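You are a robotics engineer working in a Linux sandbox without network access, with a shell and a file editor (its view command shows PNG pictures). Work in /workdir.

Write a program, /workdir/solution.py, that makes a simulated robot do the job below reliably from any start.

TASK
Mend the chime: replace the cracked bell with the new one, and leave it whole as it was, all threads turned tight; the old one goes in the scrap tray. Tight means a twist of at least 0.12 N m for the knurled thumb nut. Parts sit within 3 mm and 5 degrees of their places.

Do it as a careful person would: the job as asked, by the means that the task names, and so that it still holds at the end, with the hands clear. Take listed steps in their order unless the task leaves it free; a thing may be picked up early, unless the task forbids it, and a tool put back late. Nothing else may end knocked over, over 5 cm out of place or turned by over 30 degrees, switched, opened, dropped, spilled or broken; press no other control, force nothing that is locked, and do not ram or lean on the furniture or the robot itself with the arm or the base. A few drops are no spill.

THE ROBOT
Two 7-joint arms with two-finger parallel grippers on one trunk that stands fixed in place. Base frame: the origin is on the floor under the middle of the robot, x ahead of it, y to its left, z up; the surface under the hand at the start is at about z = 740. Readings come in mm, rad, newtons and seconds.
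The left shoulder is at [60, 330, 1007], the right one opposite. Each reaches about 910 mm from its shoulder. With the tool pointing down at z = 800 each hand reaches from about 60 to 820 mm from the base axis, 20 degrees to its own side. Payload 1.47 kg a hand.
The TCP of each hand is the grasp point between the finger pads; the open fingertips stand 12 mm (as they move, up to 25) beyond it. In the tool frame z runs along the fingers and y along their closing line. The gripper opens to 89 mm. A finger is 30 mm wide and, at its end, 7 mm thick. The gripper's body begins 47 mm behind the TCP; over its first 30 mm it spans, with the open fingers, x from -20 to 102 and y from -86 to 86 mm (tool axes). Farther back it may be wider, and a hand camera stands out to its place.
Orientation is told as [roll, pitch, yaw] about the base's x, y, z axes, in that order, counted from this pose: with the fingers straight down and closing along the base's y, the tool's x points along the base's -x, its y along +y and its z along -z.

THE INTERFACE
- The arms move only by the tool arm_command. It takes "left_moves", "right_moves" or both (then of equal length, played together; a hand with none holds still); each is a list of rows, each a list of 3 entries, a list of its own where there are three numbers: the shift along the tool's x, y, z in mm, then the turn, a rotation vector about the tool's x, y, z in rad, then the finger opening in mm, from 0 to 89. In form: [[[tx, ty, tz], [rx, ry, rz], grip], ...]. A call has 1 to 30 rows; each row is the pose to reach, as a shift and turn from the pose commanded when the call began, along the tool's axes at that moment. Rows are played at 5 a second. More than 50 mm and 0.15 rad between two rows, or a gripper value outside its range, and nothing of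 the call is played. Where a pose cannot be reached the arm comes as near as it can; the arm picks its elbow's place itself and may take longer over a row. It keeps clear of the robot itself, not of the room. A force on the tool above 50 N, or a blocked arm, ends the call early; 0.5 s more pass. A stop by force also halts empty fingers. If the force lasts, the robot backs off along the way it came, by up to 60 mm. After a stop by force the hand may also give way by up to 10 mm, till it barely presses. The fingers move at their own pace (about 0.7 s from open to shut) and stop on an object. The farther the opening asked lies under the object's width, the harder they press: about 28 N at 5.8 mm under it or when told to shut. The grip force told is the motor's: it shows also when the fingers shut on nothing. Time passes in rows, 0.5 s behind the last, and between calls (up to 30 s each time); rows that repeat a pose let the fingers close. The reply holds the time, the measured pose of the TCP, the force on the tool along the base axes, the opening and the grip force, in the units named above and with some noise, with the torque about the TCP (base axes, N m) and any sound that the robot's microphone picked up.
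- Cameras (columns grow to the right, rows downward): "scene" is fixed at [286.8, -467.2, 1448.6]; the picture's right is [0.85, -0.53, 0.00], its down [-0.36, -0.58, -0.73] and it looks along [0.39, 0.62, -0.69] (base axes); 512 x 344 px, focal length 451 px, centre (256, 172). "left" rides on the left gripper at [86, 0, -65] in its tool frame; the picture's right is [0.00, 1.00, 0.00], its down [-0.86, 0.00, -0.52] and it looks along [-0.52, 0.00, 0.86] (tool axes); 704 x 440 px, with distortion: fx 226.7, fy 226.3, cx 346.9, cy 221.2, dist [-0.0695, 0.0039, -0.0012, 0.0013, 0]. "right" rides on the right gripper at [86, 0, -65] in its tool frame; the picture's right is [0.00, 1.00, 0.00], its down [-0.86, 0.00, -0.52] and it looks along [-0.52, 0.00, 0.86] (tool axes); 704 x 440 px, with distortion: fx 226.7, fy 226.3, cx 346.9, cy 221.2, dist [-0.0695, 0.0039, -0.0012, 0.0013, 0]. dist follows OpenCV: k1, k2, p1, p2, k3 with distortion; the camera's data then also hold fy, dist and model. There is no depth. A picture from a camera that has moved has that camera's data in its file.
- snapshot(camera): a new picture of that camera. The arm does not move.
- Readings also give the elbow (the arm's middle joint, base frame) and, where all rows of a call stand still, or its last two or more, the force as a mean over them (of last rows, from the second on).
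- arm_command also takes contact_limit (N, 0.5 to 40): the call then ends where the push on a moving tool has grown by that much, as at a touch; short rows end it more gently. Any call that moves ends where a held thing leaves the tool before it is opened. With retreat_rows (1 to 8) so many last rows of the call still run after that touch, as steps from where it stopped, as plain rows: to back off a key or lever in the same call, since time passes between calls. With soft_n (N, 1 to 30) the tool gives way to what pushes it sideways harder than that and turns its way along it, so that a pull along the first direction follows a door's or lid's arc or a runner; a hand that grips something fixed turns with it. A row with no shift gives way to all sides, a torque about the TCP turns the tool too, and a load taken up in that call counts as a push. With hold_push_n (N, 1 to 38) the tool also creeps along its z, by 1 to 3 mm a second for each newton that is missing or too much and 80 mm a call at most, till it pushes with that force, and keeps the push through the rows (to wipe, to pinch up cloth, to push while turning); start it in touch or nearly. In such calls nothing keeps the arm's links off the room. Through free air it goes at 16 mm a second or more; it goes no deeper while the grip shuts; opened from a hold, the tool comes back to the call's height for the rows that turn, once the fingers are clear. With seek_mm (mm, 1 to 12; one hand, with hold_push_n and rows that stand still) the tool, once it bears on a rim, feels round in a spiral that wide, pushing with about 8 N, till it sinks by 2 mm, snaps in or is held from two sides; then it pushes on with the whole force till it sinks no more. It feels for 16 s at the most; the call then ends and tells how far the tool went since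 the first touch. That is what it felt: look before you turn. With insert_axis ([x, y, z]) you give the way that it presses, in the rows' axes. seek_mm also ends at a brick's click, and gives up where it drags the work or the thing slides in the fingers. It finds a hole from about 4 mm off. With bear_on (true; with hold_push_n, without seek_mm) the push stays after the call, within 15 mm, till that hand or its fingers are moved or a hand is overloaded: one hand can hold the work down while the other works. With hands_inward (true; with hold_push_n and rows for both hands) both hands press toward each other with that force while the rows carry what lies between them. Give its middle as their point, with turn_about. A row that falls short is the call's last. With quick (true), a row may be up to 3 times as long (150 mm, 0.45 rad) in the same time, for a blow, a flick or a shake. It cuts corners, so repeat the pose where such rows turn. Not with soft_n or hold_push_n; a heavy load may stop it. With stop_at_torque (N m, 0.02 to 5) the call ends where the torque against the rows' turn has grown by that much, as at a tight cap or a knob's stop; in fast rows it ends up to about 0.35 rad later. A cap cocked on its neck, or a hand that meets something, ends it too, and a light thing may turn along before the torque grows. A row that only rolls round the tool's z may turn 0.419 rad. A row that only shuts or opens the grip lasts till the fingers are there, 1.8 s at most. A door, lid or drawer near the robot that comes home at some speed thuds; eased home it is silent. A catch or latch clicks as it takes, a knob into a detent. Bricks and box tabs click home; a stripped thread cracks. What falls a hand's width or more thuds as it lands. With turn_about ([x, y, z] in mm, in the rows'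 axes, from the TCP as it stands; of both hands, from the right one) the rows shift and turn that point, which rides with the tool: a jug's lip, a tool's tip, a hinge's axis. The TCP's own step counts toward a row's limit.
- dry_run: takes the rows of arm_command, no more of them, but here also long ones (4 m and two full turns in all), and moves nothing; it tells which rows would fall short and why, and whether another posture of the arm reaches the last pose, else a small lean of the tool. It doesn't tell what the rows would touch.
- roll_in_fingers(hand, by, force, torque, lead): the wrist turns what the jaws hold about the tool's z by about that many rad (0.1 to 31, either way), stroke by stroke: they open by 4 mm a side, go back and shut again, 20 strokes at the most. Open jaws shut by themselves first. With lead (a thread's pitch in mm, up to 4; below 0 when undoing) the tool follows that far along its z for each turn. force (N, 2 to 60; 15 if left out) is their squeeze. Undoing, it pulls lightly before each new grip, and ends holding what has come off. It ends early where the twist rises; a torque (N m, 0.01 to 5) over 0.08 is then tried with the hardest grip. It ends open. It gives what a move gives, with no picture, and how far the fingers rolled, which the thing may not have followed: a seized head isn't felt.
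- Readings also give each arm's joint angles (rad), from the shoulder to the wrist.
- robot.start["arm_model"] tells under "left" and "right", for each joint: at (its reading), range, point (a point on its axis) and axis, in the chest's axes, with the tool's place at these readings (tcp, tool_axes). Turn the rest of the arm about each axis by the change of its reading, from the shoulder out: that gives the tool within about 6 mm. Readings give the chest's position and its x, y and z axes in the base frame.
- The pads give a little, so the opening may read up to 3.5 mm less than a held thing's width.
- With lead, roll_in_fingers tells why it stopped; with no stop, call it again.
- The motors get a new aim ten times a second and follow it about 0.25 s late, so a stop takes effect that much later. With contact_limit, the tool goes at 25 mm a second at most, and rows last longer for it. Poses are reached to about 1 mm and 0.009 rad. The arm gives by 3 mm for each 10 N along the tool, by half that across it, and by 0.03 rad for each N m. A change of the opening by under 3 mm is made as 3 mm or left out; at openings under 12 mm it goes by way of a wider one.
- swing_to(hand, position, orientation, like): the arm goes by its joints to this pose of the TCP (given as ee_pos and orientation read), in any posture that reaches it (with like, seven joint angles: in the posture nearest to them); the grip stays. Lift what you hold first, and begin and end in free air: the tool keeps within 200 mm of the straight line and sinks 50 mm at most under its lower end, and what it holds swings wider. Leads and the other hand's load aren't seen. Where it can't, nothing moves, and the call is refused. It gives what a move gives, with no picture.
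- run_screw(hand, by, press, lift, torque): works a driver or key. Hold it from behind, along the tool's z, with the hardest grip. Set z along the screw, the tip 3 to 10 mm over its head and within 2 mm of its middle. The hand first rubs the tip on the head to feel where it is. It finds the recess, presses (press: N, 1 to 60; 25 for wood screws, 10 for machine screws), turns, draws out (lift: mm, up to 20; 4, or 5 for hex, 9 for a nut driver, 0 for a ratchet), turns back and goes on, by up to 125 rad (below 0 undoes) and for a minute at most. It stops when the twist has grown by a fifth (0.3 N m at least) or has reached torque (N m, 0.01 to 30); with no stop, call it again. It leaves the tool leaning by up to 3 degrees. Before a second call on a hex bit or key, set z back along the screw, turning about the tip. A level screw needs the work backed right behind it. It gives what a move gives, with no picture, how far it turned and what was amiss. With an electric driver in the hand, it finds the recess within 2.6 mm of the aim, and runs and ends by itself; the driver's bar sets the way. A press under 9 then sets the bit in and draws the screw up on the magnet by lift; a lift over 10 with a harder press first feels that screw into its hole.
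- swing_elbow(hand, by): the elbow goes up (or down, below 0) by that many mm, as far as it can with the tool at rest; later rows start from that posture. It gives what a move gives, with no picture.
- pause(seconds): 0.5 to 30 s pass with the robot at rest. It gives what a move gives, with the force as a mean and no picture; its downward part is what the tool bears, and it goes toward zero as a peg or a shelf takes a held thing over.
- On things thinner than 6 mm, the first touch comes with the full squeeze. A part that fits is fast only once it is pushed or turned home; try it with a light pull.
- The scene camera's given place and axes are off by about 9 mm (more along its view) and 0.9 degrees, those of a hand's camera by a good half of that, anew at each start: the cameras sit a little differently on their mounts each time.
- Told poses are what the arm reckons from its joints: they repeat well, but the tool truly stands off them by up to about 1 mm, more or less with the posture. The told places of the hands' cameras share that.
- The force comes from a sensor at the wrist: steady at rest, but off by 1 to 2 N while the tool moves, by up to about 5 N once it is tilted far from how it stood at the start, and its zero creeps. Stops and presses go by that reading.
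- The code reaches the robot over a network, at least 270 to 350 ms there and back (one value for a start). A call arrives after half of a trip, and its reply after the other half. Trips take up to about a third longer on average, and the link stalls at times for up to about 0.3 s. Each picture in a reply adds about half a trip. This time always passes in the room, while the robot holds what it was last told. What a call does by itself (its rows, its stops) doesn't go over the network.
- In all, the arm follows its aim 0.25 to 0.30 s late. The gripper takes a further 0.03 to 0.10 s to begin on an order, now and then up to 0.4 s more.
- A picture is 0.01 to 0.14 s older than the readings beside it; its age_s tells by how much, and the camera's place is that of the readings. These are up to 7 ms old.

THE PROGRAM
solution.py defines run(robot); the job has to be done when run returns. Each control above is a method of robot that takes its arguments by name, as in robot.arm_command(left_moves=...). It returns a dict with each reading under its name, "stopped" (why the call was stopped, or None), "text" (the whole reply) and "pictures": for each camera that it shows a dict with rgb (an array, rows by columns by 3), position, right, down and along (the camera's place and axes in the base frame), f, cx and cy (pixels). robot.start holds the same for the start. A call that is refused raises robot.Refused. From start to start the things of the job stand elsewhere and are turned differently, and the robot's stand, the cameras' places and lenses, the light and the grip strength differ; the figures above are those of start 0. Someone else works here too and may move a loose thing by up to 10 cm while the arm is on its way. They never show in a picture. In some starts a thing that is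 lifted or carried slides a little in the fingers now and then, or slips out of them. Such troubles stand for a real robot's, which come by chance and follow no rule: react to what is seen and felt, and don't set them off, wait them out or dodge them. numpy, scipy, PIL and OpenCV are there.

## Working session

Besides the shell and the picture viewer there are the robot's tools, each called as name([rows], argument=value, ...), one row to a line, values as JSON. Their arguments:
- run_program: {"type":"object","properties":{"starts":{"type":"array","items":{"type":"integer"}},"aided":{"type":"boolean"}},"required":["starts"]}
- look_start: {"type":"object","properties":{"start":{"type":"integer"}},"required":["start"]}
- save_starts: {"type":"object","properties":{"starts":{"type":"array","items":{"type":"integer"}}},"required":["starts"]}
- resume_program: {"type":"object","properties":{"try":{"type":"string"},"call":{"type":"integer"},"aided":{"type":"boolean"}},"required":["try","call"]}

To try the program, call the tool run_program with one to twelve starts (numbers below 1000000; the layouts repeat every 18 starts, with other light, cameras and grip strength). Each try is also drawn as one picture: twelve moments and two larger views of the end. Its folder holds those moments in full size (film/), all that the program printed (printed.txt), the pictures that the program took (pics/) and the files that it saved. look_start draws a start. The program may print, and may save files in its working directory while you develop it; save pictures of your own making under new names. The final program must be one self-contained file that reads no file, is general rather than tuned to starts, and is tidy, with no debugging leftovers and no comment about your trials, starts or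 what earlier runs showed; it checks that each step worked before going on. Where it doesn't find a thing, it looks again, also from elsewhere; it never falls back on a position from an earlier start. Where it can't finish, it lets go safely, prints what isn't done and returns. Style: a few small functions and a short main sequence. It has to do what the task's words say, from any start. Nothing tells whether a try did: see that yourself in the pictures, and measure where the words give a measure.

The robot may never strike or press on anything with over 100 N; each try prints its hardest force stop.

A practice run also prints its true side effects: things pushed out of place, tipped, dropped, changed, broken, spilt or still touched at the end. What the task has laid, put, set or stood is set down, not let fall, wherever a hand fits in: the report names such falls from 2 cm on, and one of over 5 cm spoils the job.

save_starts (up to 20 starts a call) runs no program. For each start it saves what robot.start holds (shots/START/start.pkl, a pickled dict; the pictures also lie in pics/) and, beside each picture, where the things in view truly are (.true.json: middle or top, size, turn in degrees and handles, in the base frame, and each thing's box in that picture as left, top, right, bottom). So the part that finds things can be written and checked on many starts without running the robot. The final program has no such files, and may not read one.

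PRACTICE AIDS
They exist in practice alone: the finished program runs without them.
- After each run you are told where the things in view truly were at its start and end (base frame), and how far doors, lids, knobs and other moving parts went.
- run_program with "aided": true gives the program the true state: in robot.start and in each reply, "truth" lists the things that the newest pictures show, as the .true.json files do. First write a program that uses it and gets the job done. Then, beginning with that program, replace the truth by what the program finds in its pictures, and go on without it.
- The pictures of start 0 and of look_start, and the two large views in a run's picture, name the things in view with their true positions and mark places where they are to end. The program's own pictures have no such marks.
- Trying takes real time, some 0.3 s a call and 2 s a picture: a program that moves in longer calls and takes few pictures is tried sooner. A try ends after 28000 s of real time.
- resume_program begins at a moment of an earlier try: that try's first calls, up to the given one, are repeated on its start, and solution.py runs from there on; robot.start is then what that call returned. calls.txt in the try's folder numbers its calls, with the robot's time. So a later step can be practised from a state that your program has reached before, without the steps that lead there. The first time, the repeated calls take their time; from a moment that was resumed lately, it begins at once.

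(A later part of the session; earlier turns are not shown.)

View /workdir/v/m_scene0.png

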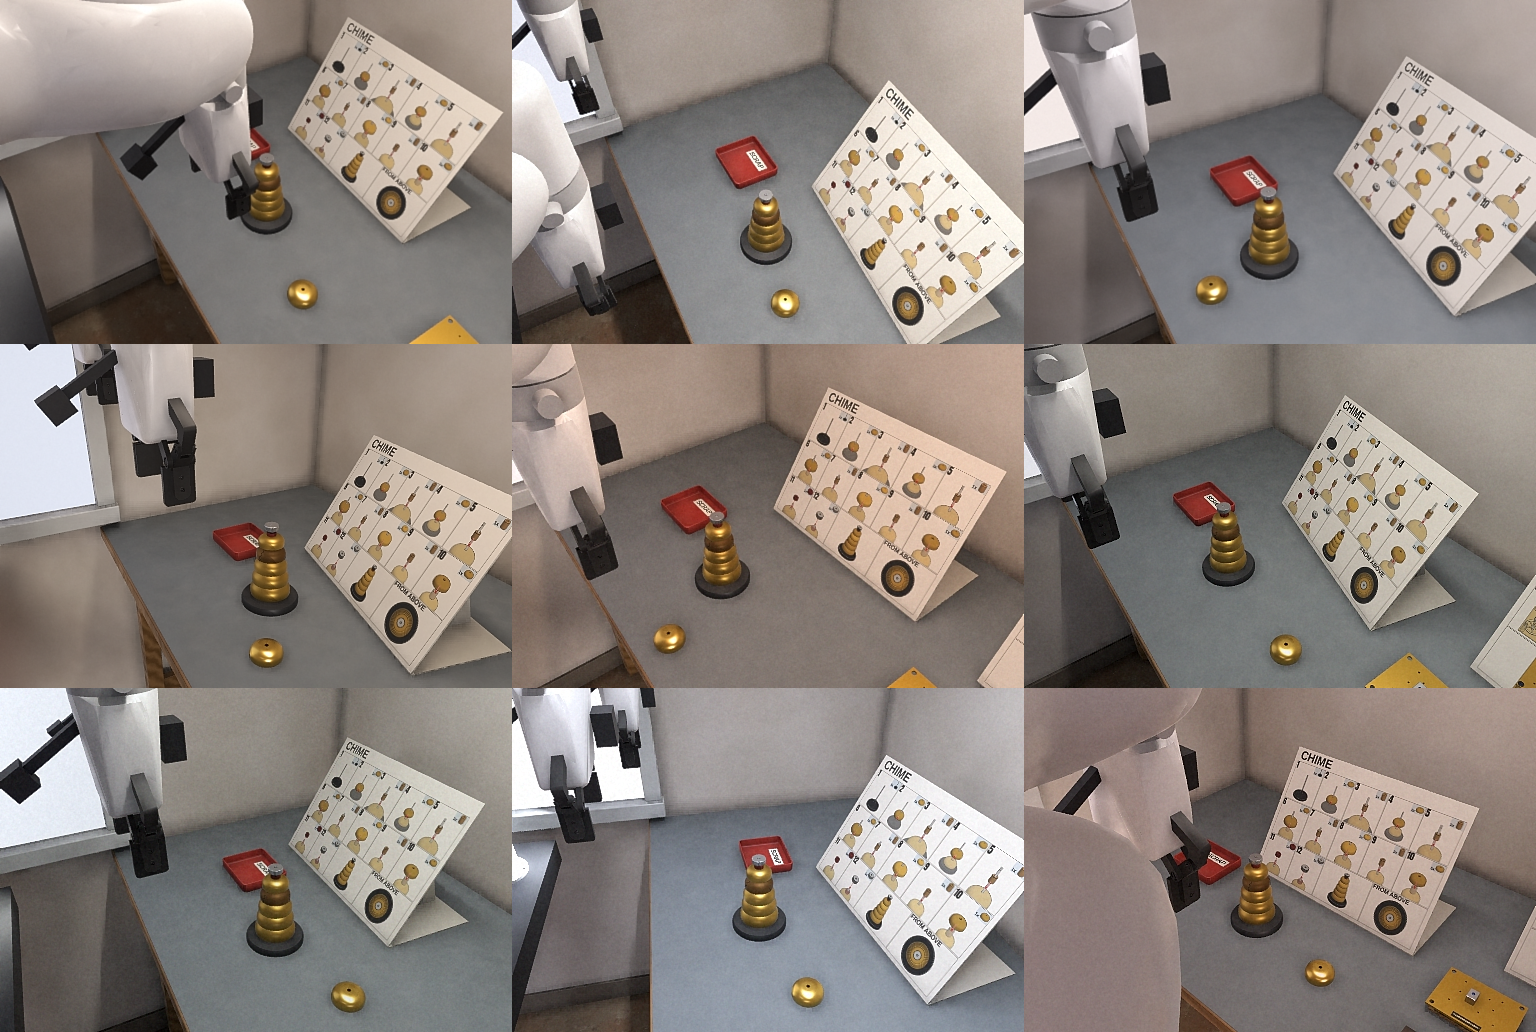

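View /workdir/v/m_right0.png

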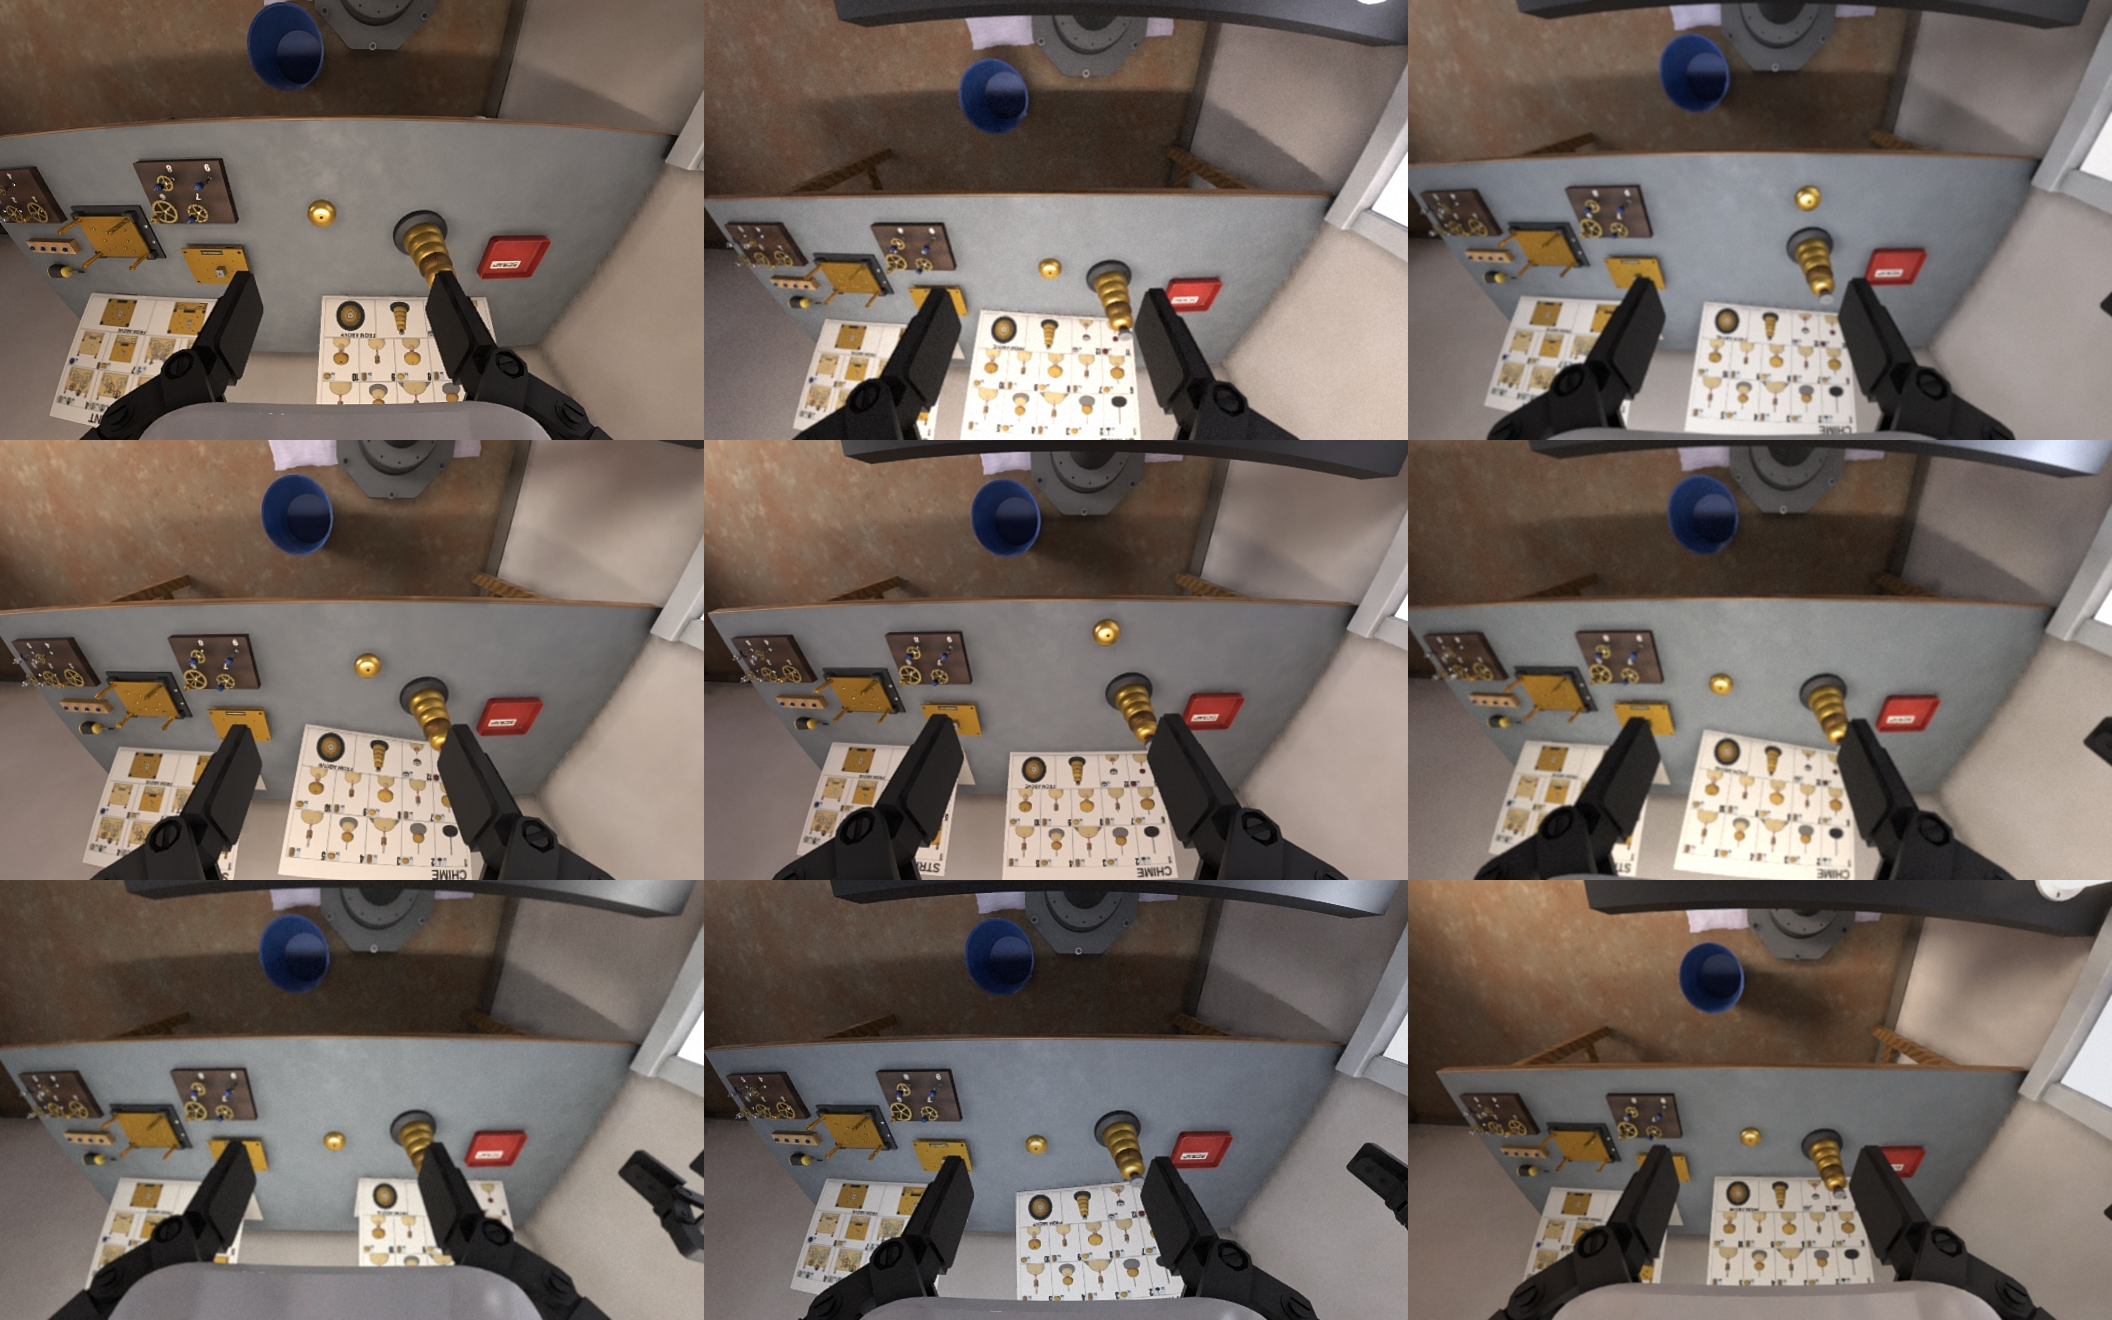

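View /workdir/v/m_left1.png

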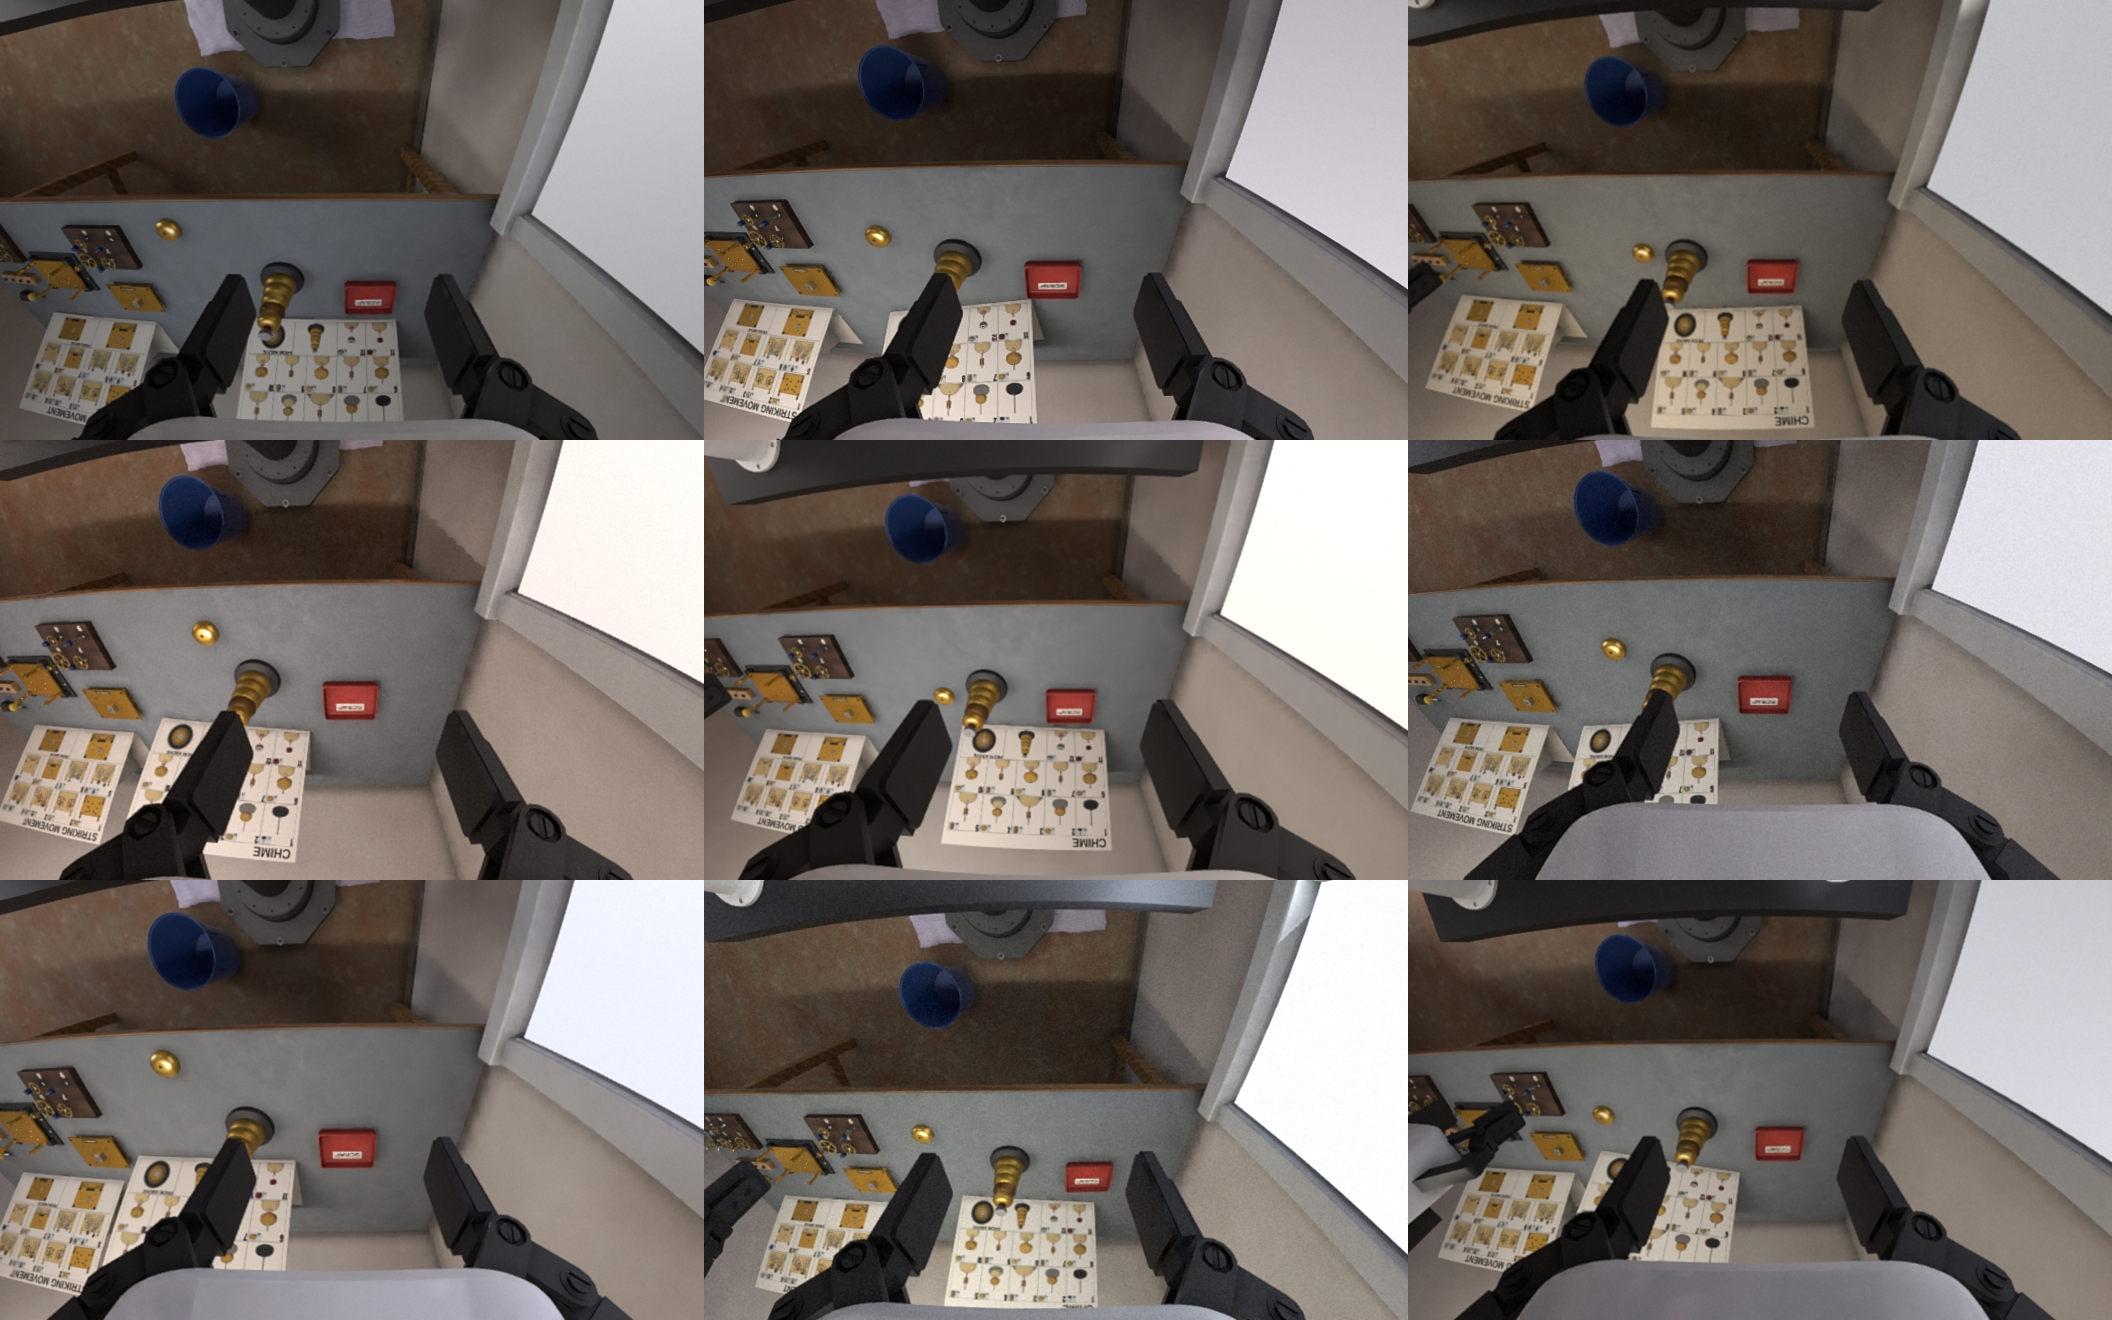

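```bash
mkdir -p /workdir/dev; cd /workdir; cat > dev/lib0.py <<'EOF'
import numpy as np, cv2, pickle, time
from scipy.spatial.transform import Rotation as Rot
DOWN = np.diag([-1.0, 1.0, -1.0])
def tool_axes(rpy):
    return Rot.from_euler('xyz', rpy).as_matrix() @ DOWN
class Hand:
    def __init__(s, robot, side):
        s.robot, s.side = robot, side
        s.last = robot.start
        s.p = np.array(robot.start[side+'_ee_pos'], float)
        s.R = tool_axes(robot.start[side+'_orientation'])
        s.grip = robot.start[side+'_width']
        s.grip = min(s.grip, 89)
    def rd(s, k): return np.array(s.last[s.side+'_'+k], float)
    def sync(s):
        s.p = s.rd('ee_pos'); s.R = tool_axes(s.rd('orientation'))
    def go(s, p=None, R=None, grip=None, step=40, hold=0, **kw):
        p = s.p if p is None else np.array(p, float); R = s.R if R is None else R
        grip = s.grip if grip is None else grip
        while True:
            d = s.R.T @ (p - s.p); w = Rot.from_matrix(s.R.T @ R).as_rotvec()
            n = max(1, int(np.ceil(np.linalg.norm(d)/step)), int(np.ceil(np.linalg.norm(w)/0.13)))
            m = min(n, 30-hold)
            rows = [[(d*k/n).tolist(), (w*k/n).tolist(), float(grip)] for k in range(1, m+1)]
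            rows += [rows[-1]]*hold
            s.last = s.robot.arm_command(**{s.side+'_moves': rows}, **kw)
            s.grip = grip
            if s.last['stopped']:
                print('STOPPED', s.last['stopped']); s.sync(); return s.last
            s.p = s.p + s.R @ (d*m/n); s.R = s.R @ Rot.from_rotvec(w*m/n).as_matrix()
            if m == n: return s.last
    def snap(s, name=None):
        r = s.robot.snapshot(camera=s.side)
        pic = r['pictures'][s.side]
        if name:
            cv2.imwrite(name+'.png', pic['rgb'][:, :, ::-1])
            pickle.dump(r, open(name+'.pkl', 'wb'))
        return pic
EOF
cat dev/lib0.py > solution.py; cat >> solution.py <<'EOF'
def run(robot):
    T = {t['name']: t for t in robot.start['truth']} if isinstance(robot.start['truth'], list) else robot.start['truth']
    print(robot.start['truth'])
    h = Hand(robot, 'right')
    c = np.array([620, 40, 0.])
    r = h.go([600, 40, 1000], DOWN); print(r['text']); print(r.keys()); print(r['pictures'].keys())
    h.snap('a0')
    r = h.go([620, 40, 940], DOWN); h.snap('a1')
    r = h.go([620, 40, 915], DOWN); h.snap('a2')
    r = h.go([560, 40, 940], DOWN)
    r = h.go([560, 40, 860], DOWN); h.snap('a3')
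    r = h.go([560, 40, 990], DOWN)
    r = h.go([760, 60, 990], tool_axes([0, -0.3, 0])); print(r['text']); h.snap('a4')
    r = h.go([760, -20, 990], tool_axes([0, -0.3, 0])); h.snap('a5')
    r = h.go([760, 140, 990], tool_axes([0, -0.3, 0])); h.snap('a6')
    r = h.go([560, 40, 1000], DOWN)
EOF
```

```text
(no output)
```

run_program(starts=[0], aided=true)

```text
start 0: the program ran to its end; ended at 24 s after 17 calls; force stops 0; side effects: none; picture: runs/002_start0/film.png
truly, at the start (base frame, mm): largest bell middle [620.0, 40.0, 773.0], turned -90.0 degrees; second largest bell middle [620.0, 40.0, 797.0], turned -90.0 degrees; middle bell middle [620.0, 40.0, 821.0], turned -90.0 degrees; new bell middle [571.0, -157.0, 751.0], turned -23.0 degrees; smallest bell middle [620.0, 40.0, 869.0], turned -90.0 degrees; knurled thumb nut middle [620.0, 40.0, 893.0], turned -90.0 degrees; cracked bell middle [620.0, 40.0, 845.0], turned -90.0 degrees; scrap top [680.0, 260.0, 744.0], turned -90.0 degrees; fly arbor middle [493.0, -348.0, 777.0], turned -90.0 degrees; bell stand middle [620.0, 40.0, 820.0], turned -90.0 degrees; pin wheel middle [555.0, -383.0, 777.0], turned -90.0 degrees; warning wheel middle [493.0, -418.0, 777.0], turned -90.0 degrees; strike train block middle [525.0, -405.0, 748.0], turned -90.0 degrees
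truly, at the end (base frame, mm): largest bell middle [620.0, 40.0, 773.0], turned -90.0 degrees; second largest bell middle [620.0, 40.0, 797.0], turned -90.0 degrees; middle bell middle [620.0, 40.0, 821.0], turned -90.0 degrees; new bell middle [571.0, -157.0, 751.0], turned -23.0 degrees; smallest bell middle [620.0, 40.0, 869.0], turned -90.0 degrees; red fibre collet middle [620.0, 40.0, 883.0], turned -90.0 degrees; knurled thumb nut middle [620.0, 40.0, 893.0], turned -90.0 degrees; cracked bell middle [620.0, 40.0, 845.0], turned -90.0 degrees; scrap top [680.0, 260.0, 744.0], turned -90.0 degrees; bell stand middle [620.0, 40.0, 820.0], turned -90.0 degrees; fly arbor middle [493.0, -348.0, 777.0], turned -90.0 degrees; pin wheel middle [555.0, -383.0, 777.0], turned -90.0 degrees; warning wheel middle [493.0, -418.0, 777.0], turned -90.0 degrees
tre': [555.0, -383.0, 777.0], 'size': [36.0, 36.0, 54.0], 'yaw': -90.0, 'tilt': 0, 'foot_top_z': [750.0, 804.0]}, {'name': 'warning wheel', 'centre': [493.0, -418.0, 777.0], 'size': [27.0, 27.0, 54.0], 'yaw': -90.0, 'tilt': 0, 'foot_top_z': [750.0, 804.0]}, {'name': 'strike train block', 'centre': [525.0, -405.0, 748.0], 'size': [160.0, 124.0, 16.0], 'yaw': -90.0, 'tilt': 0, 'foot_top_z': [740.0, 756.0]}]
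time: 2.7
left_ee_pos: [334.2, 203.7, 1158.5]
left_orientation: [0.0, 0.0, -0.002]
left_wrist_force: [0.0, 0.1, -0.1]
left_moment: [-0.02, 0.0, 0.0]
left_width: 88.8
left_gripper_force: 0.0
left_joint angles: [0.508, -0.536, -0.049, 1.981, -0.026, 1.696, -2.681]
left_elbow: [-30.1, 382.9, 1285.9]
right_ee_pos: [600.2, 39.6, 1001.8]
right_orientation: [0.0, 0.0, 0.0]
right_wrist_force: [0.0, -0.1, 0.1]
right_moment: [0.01, -0.01, 0.0]
right_width: 88.8
right_gripper_force: 0.0
right_joint angles: [0.627, 0.714, -0.052, 0.925, 0.033, 1.503, -2.555]
right_elbow: [248.9, -196.0, 1193.9]
right joints allow a turn about the tool's z of: [5.934, -0.524]
chest position: [0.0, -0.1, 1007.2]
chest axes: [[1.0, 0.0, 0.0], [0.0, 1.0, 0.0], [0.0, 0.0, 1.0]]
dict_keys(['stopped', 'text', 'time', 'left_ee_pos', 'left_orientation', 'left_wrist_force', 'left_moment', 'left_width', 'left_gripper_force', 'left_joint angles', 'left_elbow', 'right_ee_pos', 'right_orientation', 'right_wrist_force', 'right_moment', 'right_width', 'right_gripper_force', 'right_joint angles', 'right_elbow', "right joints allow a turn about the tool's z of", 'chest position', 'chest axes', 'truth', 'pictures'])
dict_keys([])
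time: 15.2
left_ee_pos: [334.2, 203.7, 1158.5]
left_orientation: [0.0, 0.0, -0.002]
left_wrist_force: [0.1, -0.2, 0.2]
left_moment: [0.03, 0.01, -0.01]
left_width: 88.8
left_gripper_force: 0.0
left_joint angles: [0.508, -0.536, -0.049, 1.981, -0.026, 1.696, -2.681]
left_elbow: [-30.1, 382.9, 1285.9]
right_ee_pos: [675.0, 51.0, 989.1]
right_orientation: [0.0, -0.175, 0.0]
right_wrist_force: [-0.3, 0.0, 0.5]
right_moment: [-0.01, -0.03, -0.01]
right_width: 88.8
right_gripper_force: 0.0
right_joint angles: [0.602, 1.096, -0.086, 0.33, -0.017, 1.571, -2.576]
right_elbow: [297.2, -172.9, 1094.8]
right hand out of reach, approached as far as the arm can: row 4 (row 4: the arm is stretched; short by 19.0 mm and 0.035 rad)
right joints allow a turn about the tool's z of: [5.76, -0.524]
chest position: [0.0, -0.1, 1007.2]
chest axes: [[1.0, 0.0, 0.0], [0.0, 1.0, 0.0], [0.0, 0.0, 1.0]]
```

```bash
cd /workdir; ls -R runs/002_start0 | head -60; cat runs/002_start0/calls.txt; python3 -c "
import cv2,numpy as np
d='runs/002_start0/'
ims=[cv2.imread(d+f'a{i}.png') for i in range(6)]
ims=[cv2.rotate(i,cv2.ROTATE_180) for i in ims]
cv2.imwrite('v/a.png',np.vstack([np.hstack(ims[i*2:i*2+2]) for i in range(3)]))
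"
```

```text
runs/002_start0:
a0.pkl
a0.png
a1.pkl
a1.png
a2.pkl
a2.png
a3.pkl
a3.png
a4.pkl
a4.png
a5.pkl
a5.png
a6.pkl
a6.png
calls.txt
film
film.png
pics
printed.txt
solution.py

runs/002_start0/film:
00_0s.png
01_0s.png
02_6s.png
03_6s.png
04_6s.png
05_14s.png
06_14s.png
07_21s.png
08_21s.png
09_21s.png
10_24s.png
11_24s.png

runs/002_start0/pics:
000_left.json
000_left.png
000_right.json
000_right.png
000_scene.json
000_scene.png
002_right.json
002_right.png
004_right.json
004_right.png
007_right.json
007_right.png
010_right.json
010_right.png
014_right.json
014_right.png
016_right.json
016_right.png
019_right.json
019_right.png
1 2.7 s arm_command
2 3.0 s snapshot
3 4.4 s arm_command
4 4.7 s snapshot
5 6.1 s arm_command
6 6.4 s snapshot
7 8.6 s arm_command
8 10.6 s arm_command
9 10.9 s snapshot
10 13.5 s arm_command
11 15.2 s arm_command
12 15.5 s snapshot
13 18.0 s arm_command
14 18.3 s snapshot
15 20.8 s arm_command
16 21.1 s snapshot
17 23.5 s arm_command
```

View /workdir/v/a.png

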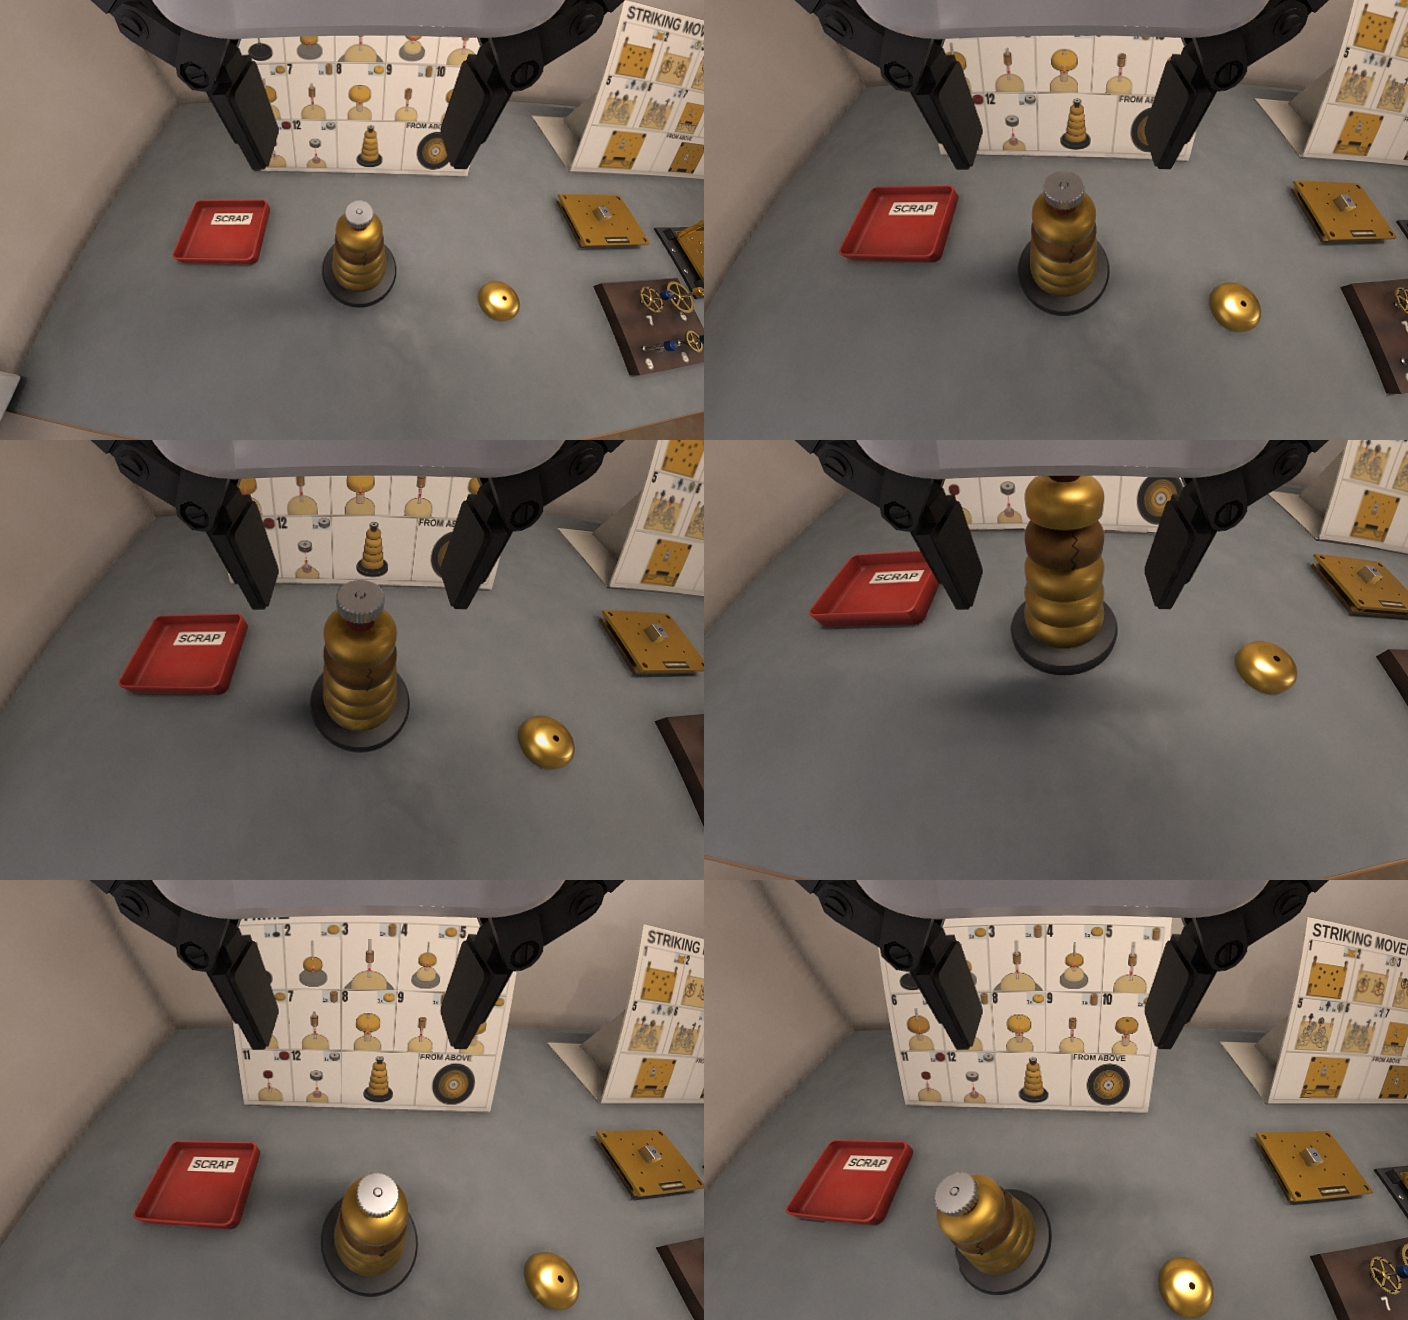

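```bash
cd /workdir; python3 -c "
import cv2,numpy as np
d='runs/002_start0/'
ims=[cv2.rotate(cv2.imread(d+f'a{i}.png'),cv2.ROTATE_180) for i in range(6)]
a=cv2.resize(ims[5][30:240,170:480],None,fx=4,fy=4,interpolation=cv2.INTER_CUBIC)
b=cv2.resize(ims[3][30:240,290:430],None,fx=4,fy=4,interpolation=cv2.INTER_CUBIC)
c=cv2.resize(ims[2][120:330,290:430],None,fx=4,fy=4,interpolation=cv2.INTER_CUBIC)
cv2.imwrite('v/a.png',np.hstack([a,b,c]))
"
```

```text
(no output)
```

View /workdir/v/a.png

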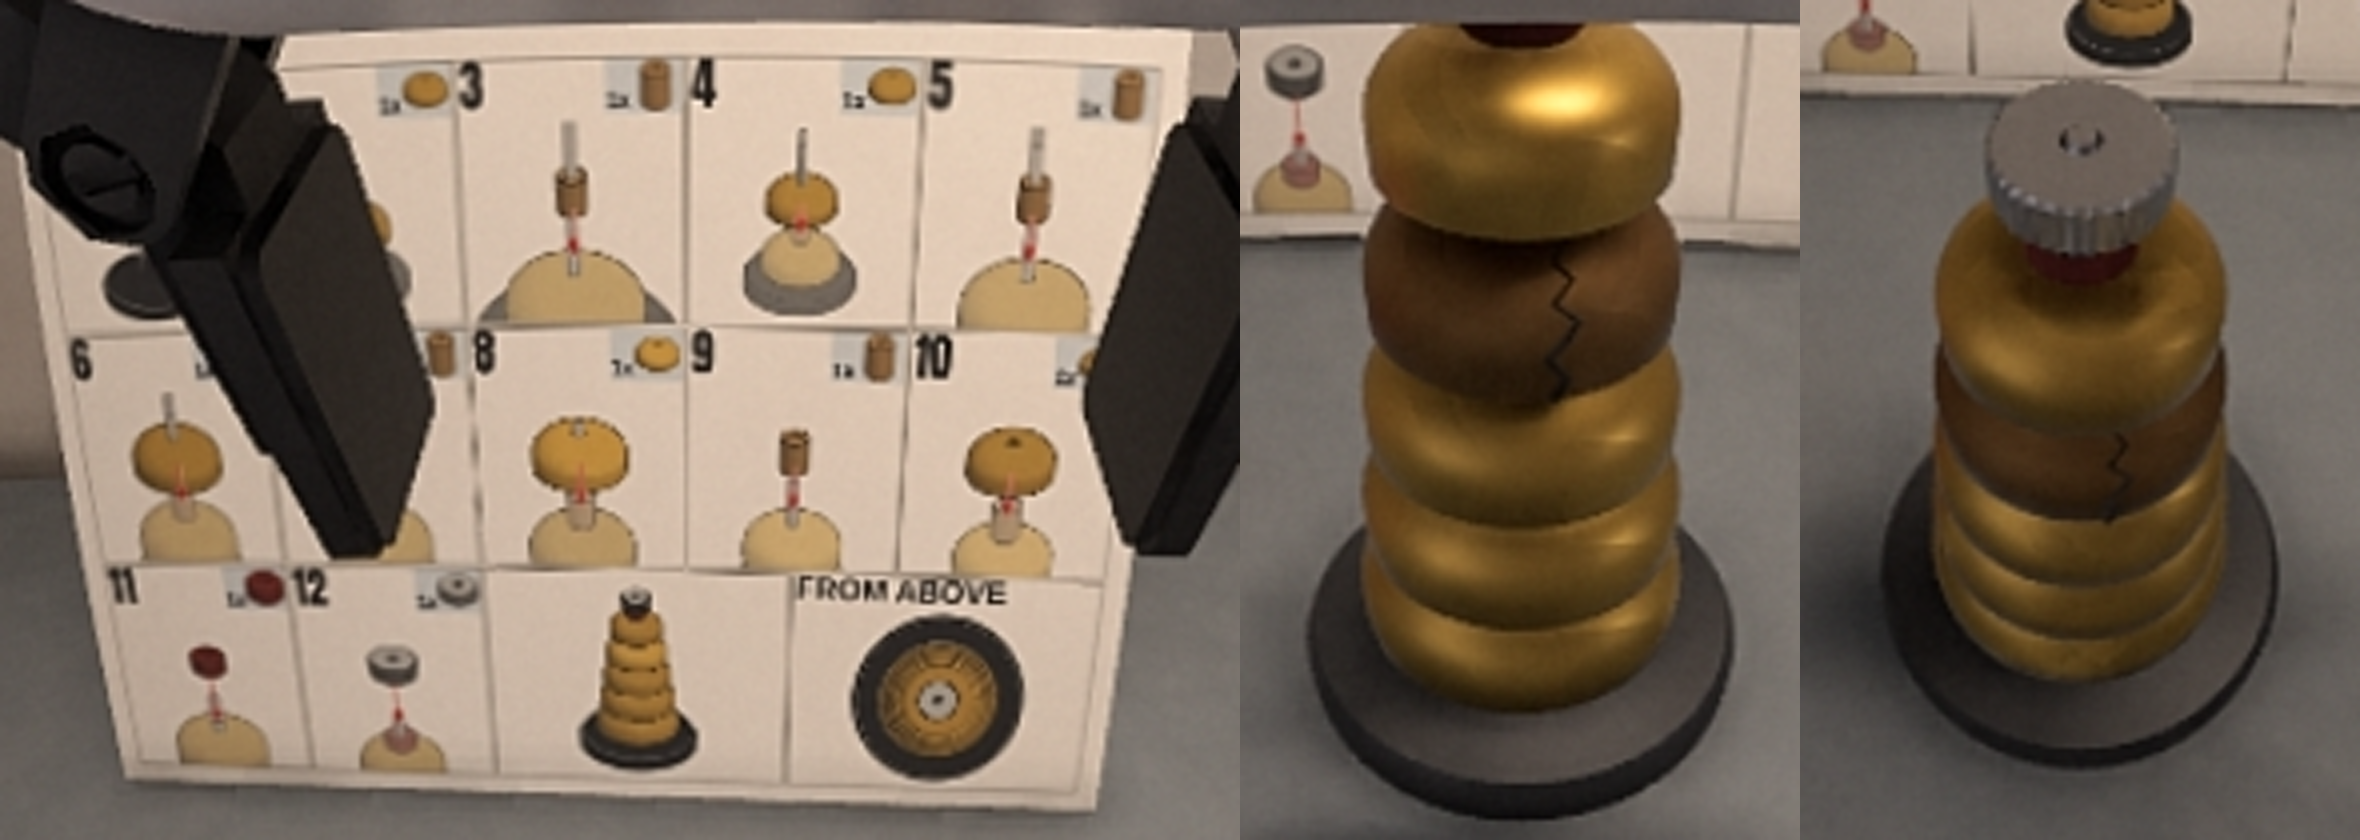

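View /workdir/runs/002_start0/film.png

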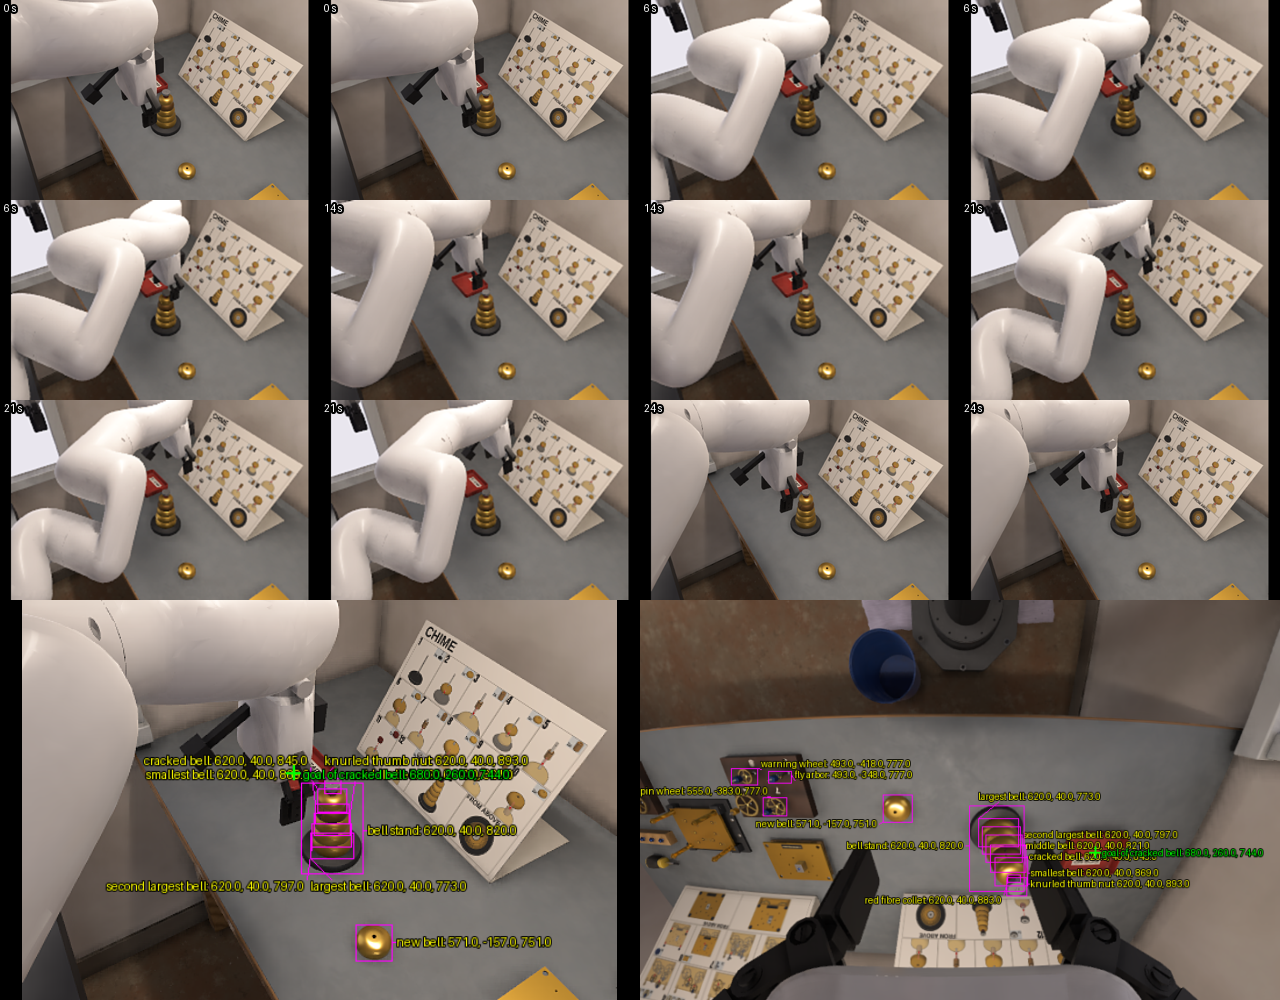

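```bash
cd /workdir; cat > dev/kin.py <<'EOF'
import pickle, numpy as np
from scipy.spatial.transform import Rotation as Rot
from scipy.optimize import least_squares
d=pickle.load(open('/workdir/shots/0/start.pkl','rb'))
M=d['arm_model']; C=np.array(d['chest position'])
def fk(side,q):
    m=M[side]; R=np.eye(3); t=np.zeros(3)
    for i in range(7):
        Ri=Rot.from_rotvec(np.array(m['axis'][i])*(q[i]-m['at'][i])).as_matrix(); p=np.array(m['point'][i])
        t=t+R@(p-Ri@p); R=R@Ri
    return R@np.array(m['tcp'])+t+C, R@np.array(m['tool_axes']).T
if __name__=='__main__':
    m=M['left']; P=np.array(m['point'])
    print(np.linalg.norm(P[3]-P[1]),np.linalg.norm(P[4]-P[3]))
    for q4 in np.arange(0,0.8,0.05):
        q=list(m['at']); 
        Ri=Rot.from_rotvec(np.array(m['axis'][3])*(q4-m['at'][3])).as_matrix()
        print(round(q4,2),np.linalg.norm(Ri@(P[4]-P[3])+P[3]-P[1]))
    print(fk('right',[0.602, 1.096, -0.086, 0.33, -0.017, 1.571, -2.576]))
    print(np.array(m['tcp'])-P[4])
EOF
python3 dev/kin.py
```

```text
297.63104676763817 351.1637509766633
0.0 635.9496269557802
0.05 638.9521397516623
0.1 641.5582376487966
0.15 643.7662569024931
0.2 645.5747883466017
0.25 646.9826780673826
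0.3 647.9890279592285
0.35 648.5931961595742
0.4 648.7947973609799
0.45 648.5937029989718
0.5 647.9900413147999
0.55 646.9841972928375
0.6 645.5768124728982
0.65 643.7687846383083
0.7 641.56126738115
0.75 638.9556695466908
(array([674.55183672,  50.79870642, 988.75084962]), array([[-9.85015234e-01, -1.24737590e-03,  1.72462860e-01],
       [-1.38305107e-03,  9.99998846e-01, -6.66531624e-04],
       [-1.72461842e-01, -8.95068745e-04, -9.85015816e-01]]))
[  67.9  -33.9 -246.9]
```

```bash
cd /workdir; cat >> dev/lib0.py <<'EOF'
def brief(h, tag=''):
    r = h.last
    extra = [l for l in r['text'].split('\n') if not l.startswith(('left_', 'right_', 'chest', 'time', 'left joints', 'right joints'))]
    print(tag, 't', r['time'], 'cmd', np.round(h.p, 1), 'p', h.rd('ee_pos'), 'o', h.rd('orientation'), 'F', h.rd('wrist_force'), 'M', h.rd('moment'), 'w', h.rd('width'), 'gf', h.rd('gripper_force'), extra)
def truth(r, names=None):
    for t in r['truth']:
        if not any(k in t['name'] for k in ('wheel', 'arbor', 'block')): print('    ', t)
def pause(h, s=0.5, tag='pause'):
    h.last = h.robot.pause(seconds=s); brief(h, tag)
EOF
cat dev/lib0.py > solution.py; cat >> solution.py <<'EOF'
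def run(robot):
    h = Hand(robot, 'left')
    h.go([520, 170, 900], DOWN); brief(h); pause(h); pause(h); pause(h)
    for w in (89, 70, 55, 48, 26, 18, 12, 0):
        h.go([520, 170, 772], DOWN, grip=w, hold=4); brief(h, f'w{w}')
        h.go([520, 170, 745], step=2, contact_limit=3); brief(h, 'touch')
        pause(h)
    h.go([520, 170, 960], DOWN, grip=45); brief(h)
    h.go([620, 40, 960], DOWN, hold=2); brief(h); h.snap('b0')
    h.go([620, 40, 912], DOWN, hold=2); brief(h); h.snap('b1')
    h.go(grip=20, hold=3); brief(h); h.snap('b2')
    h.last = robot.roll_in_fingers(hand='left', by=-12, lead=-1, force=30); print(h.last['text']); print(h.last.keys())
    h.snap('b3'); truth(robot.snapshot(camera='scene'))
EOF
```

```text
(no output)
```

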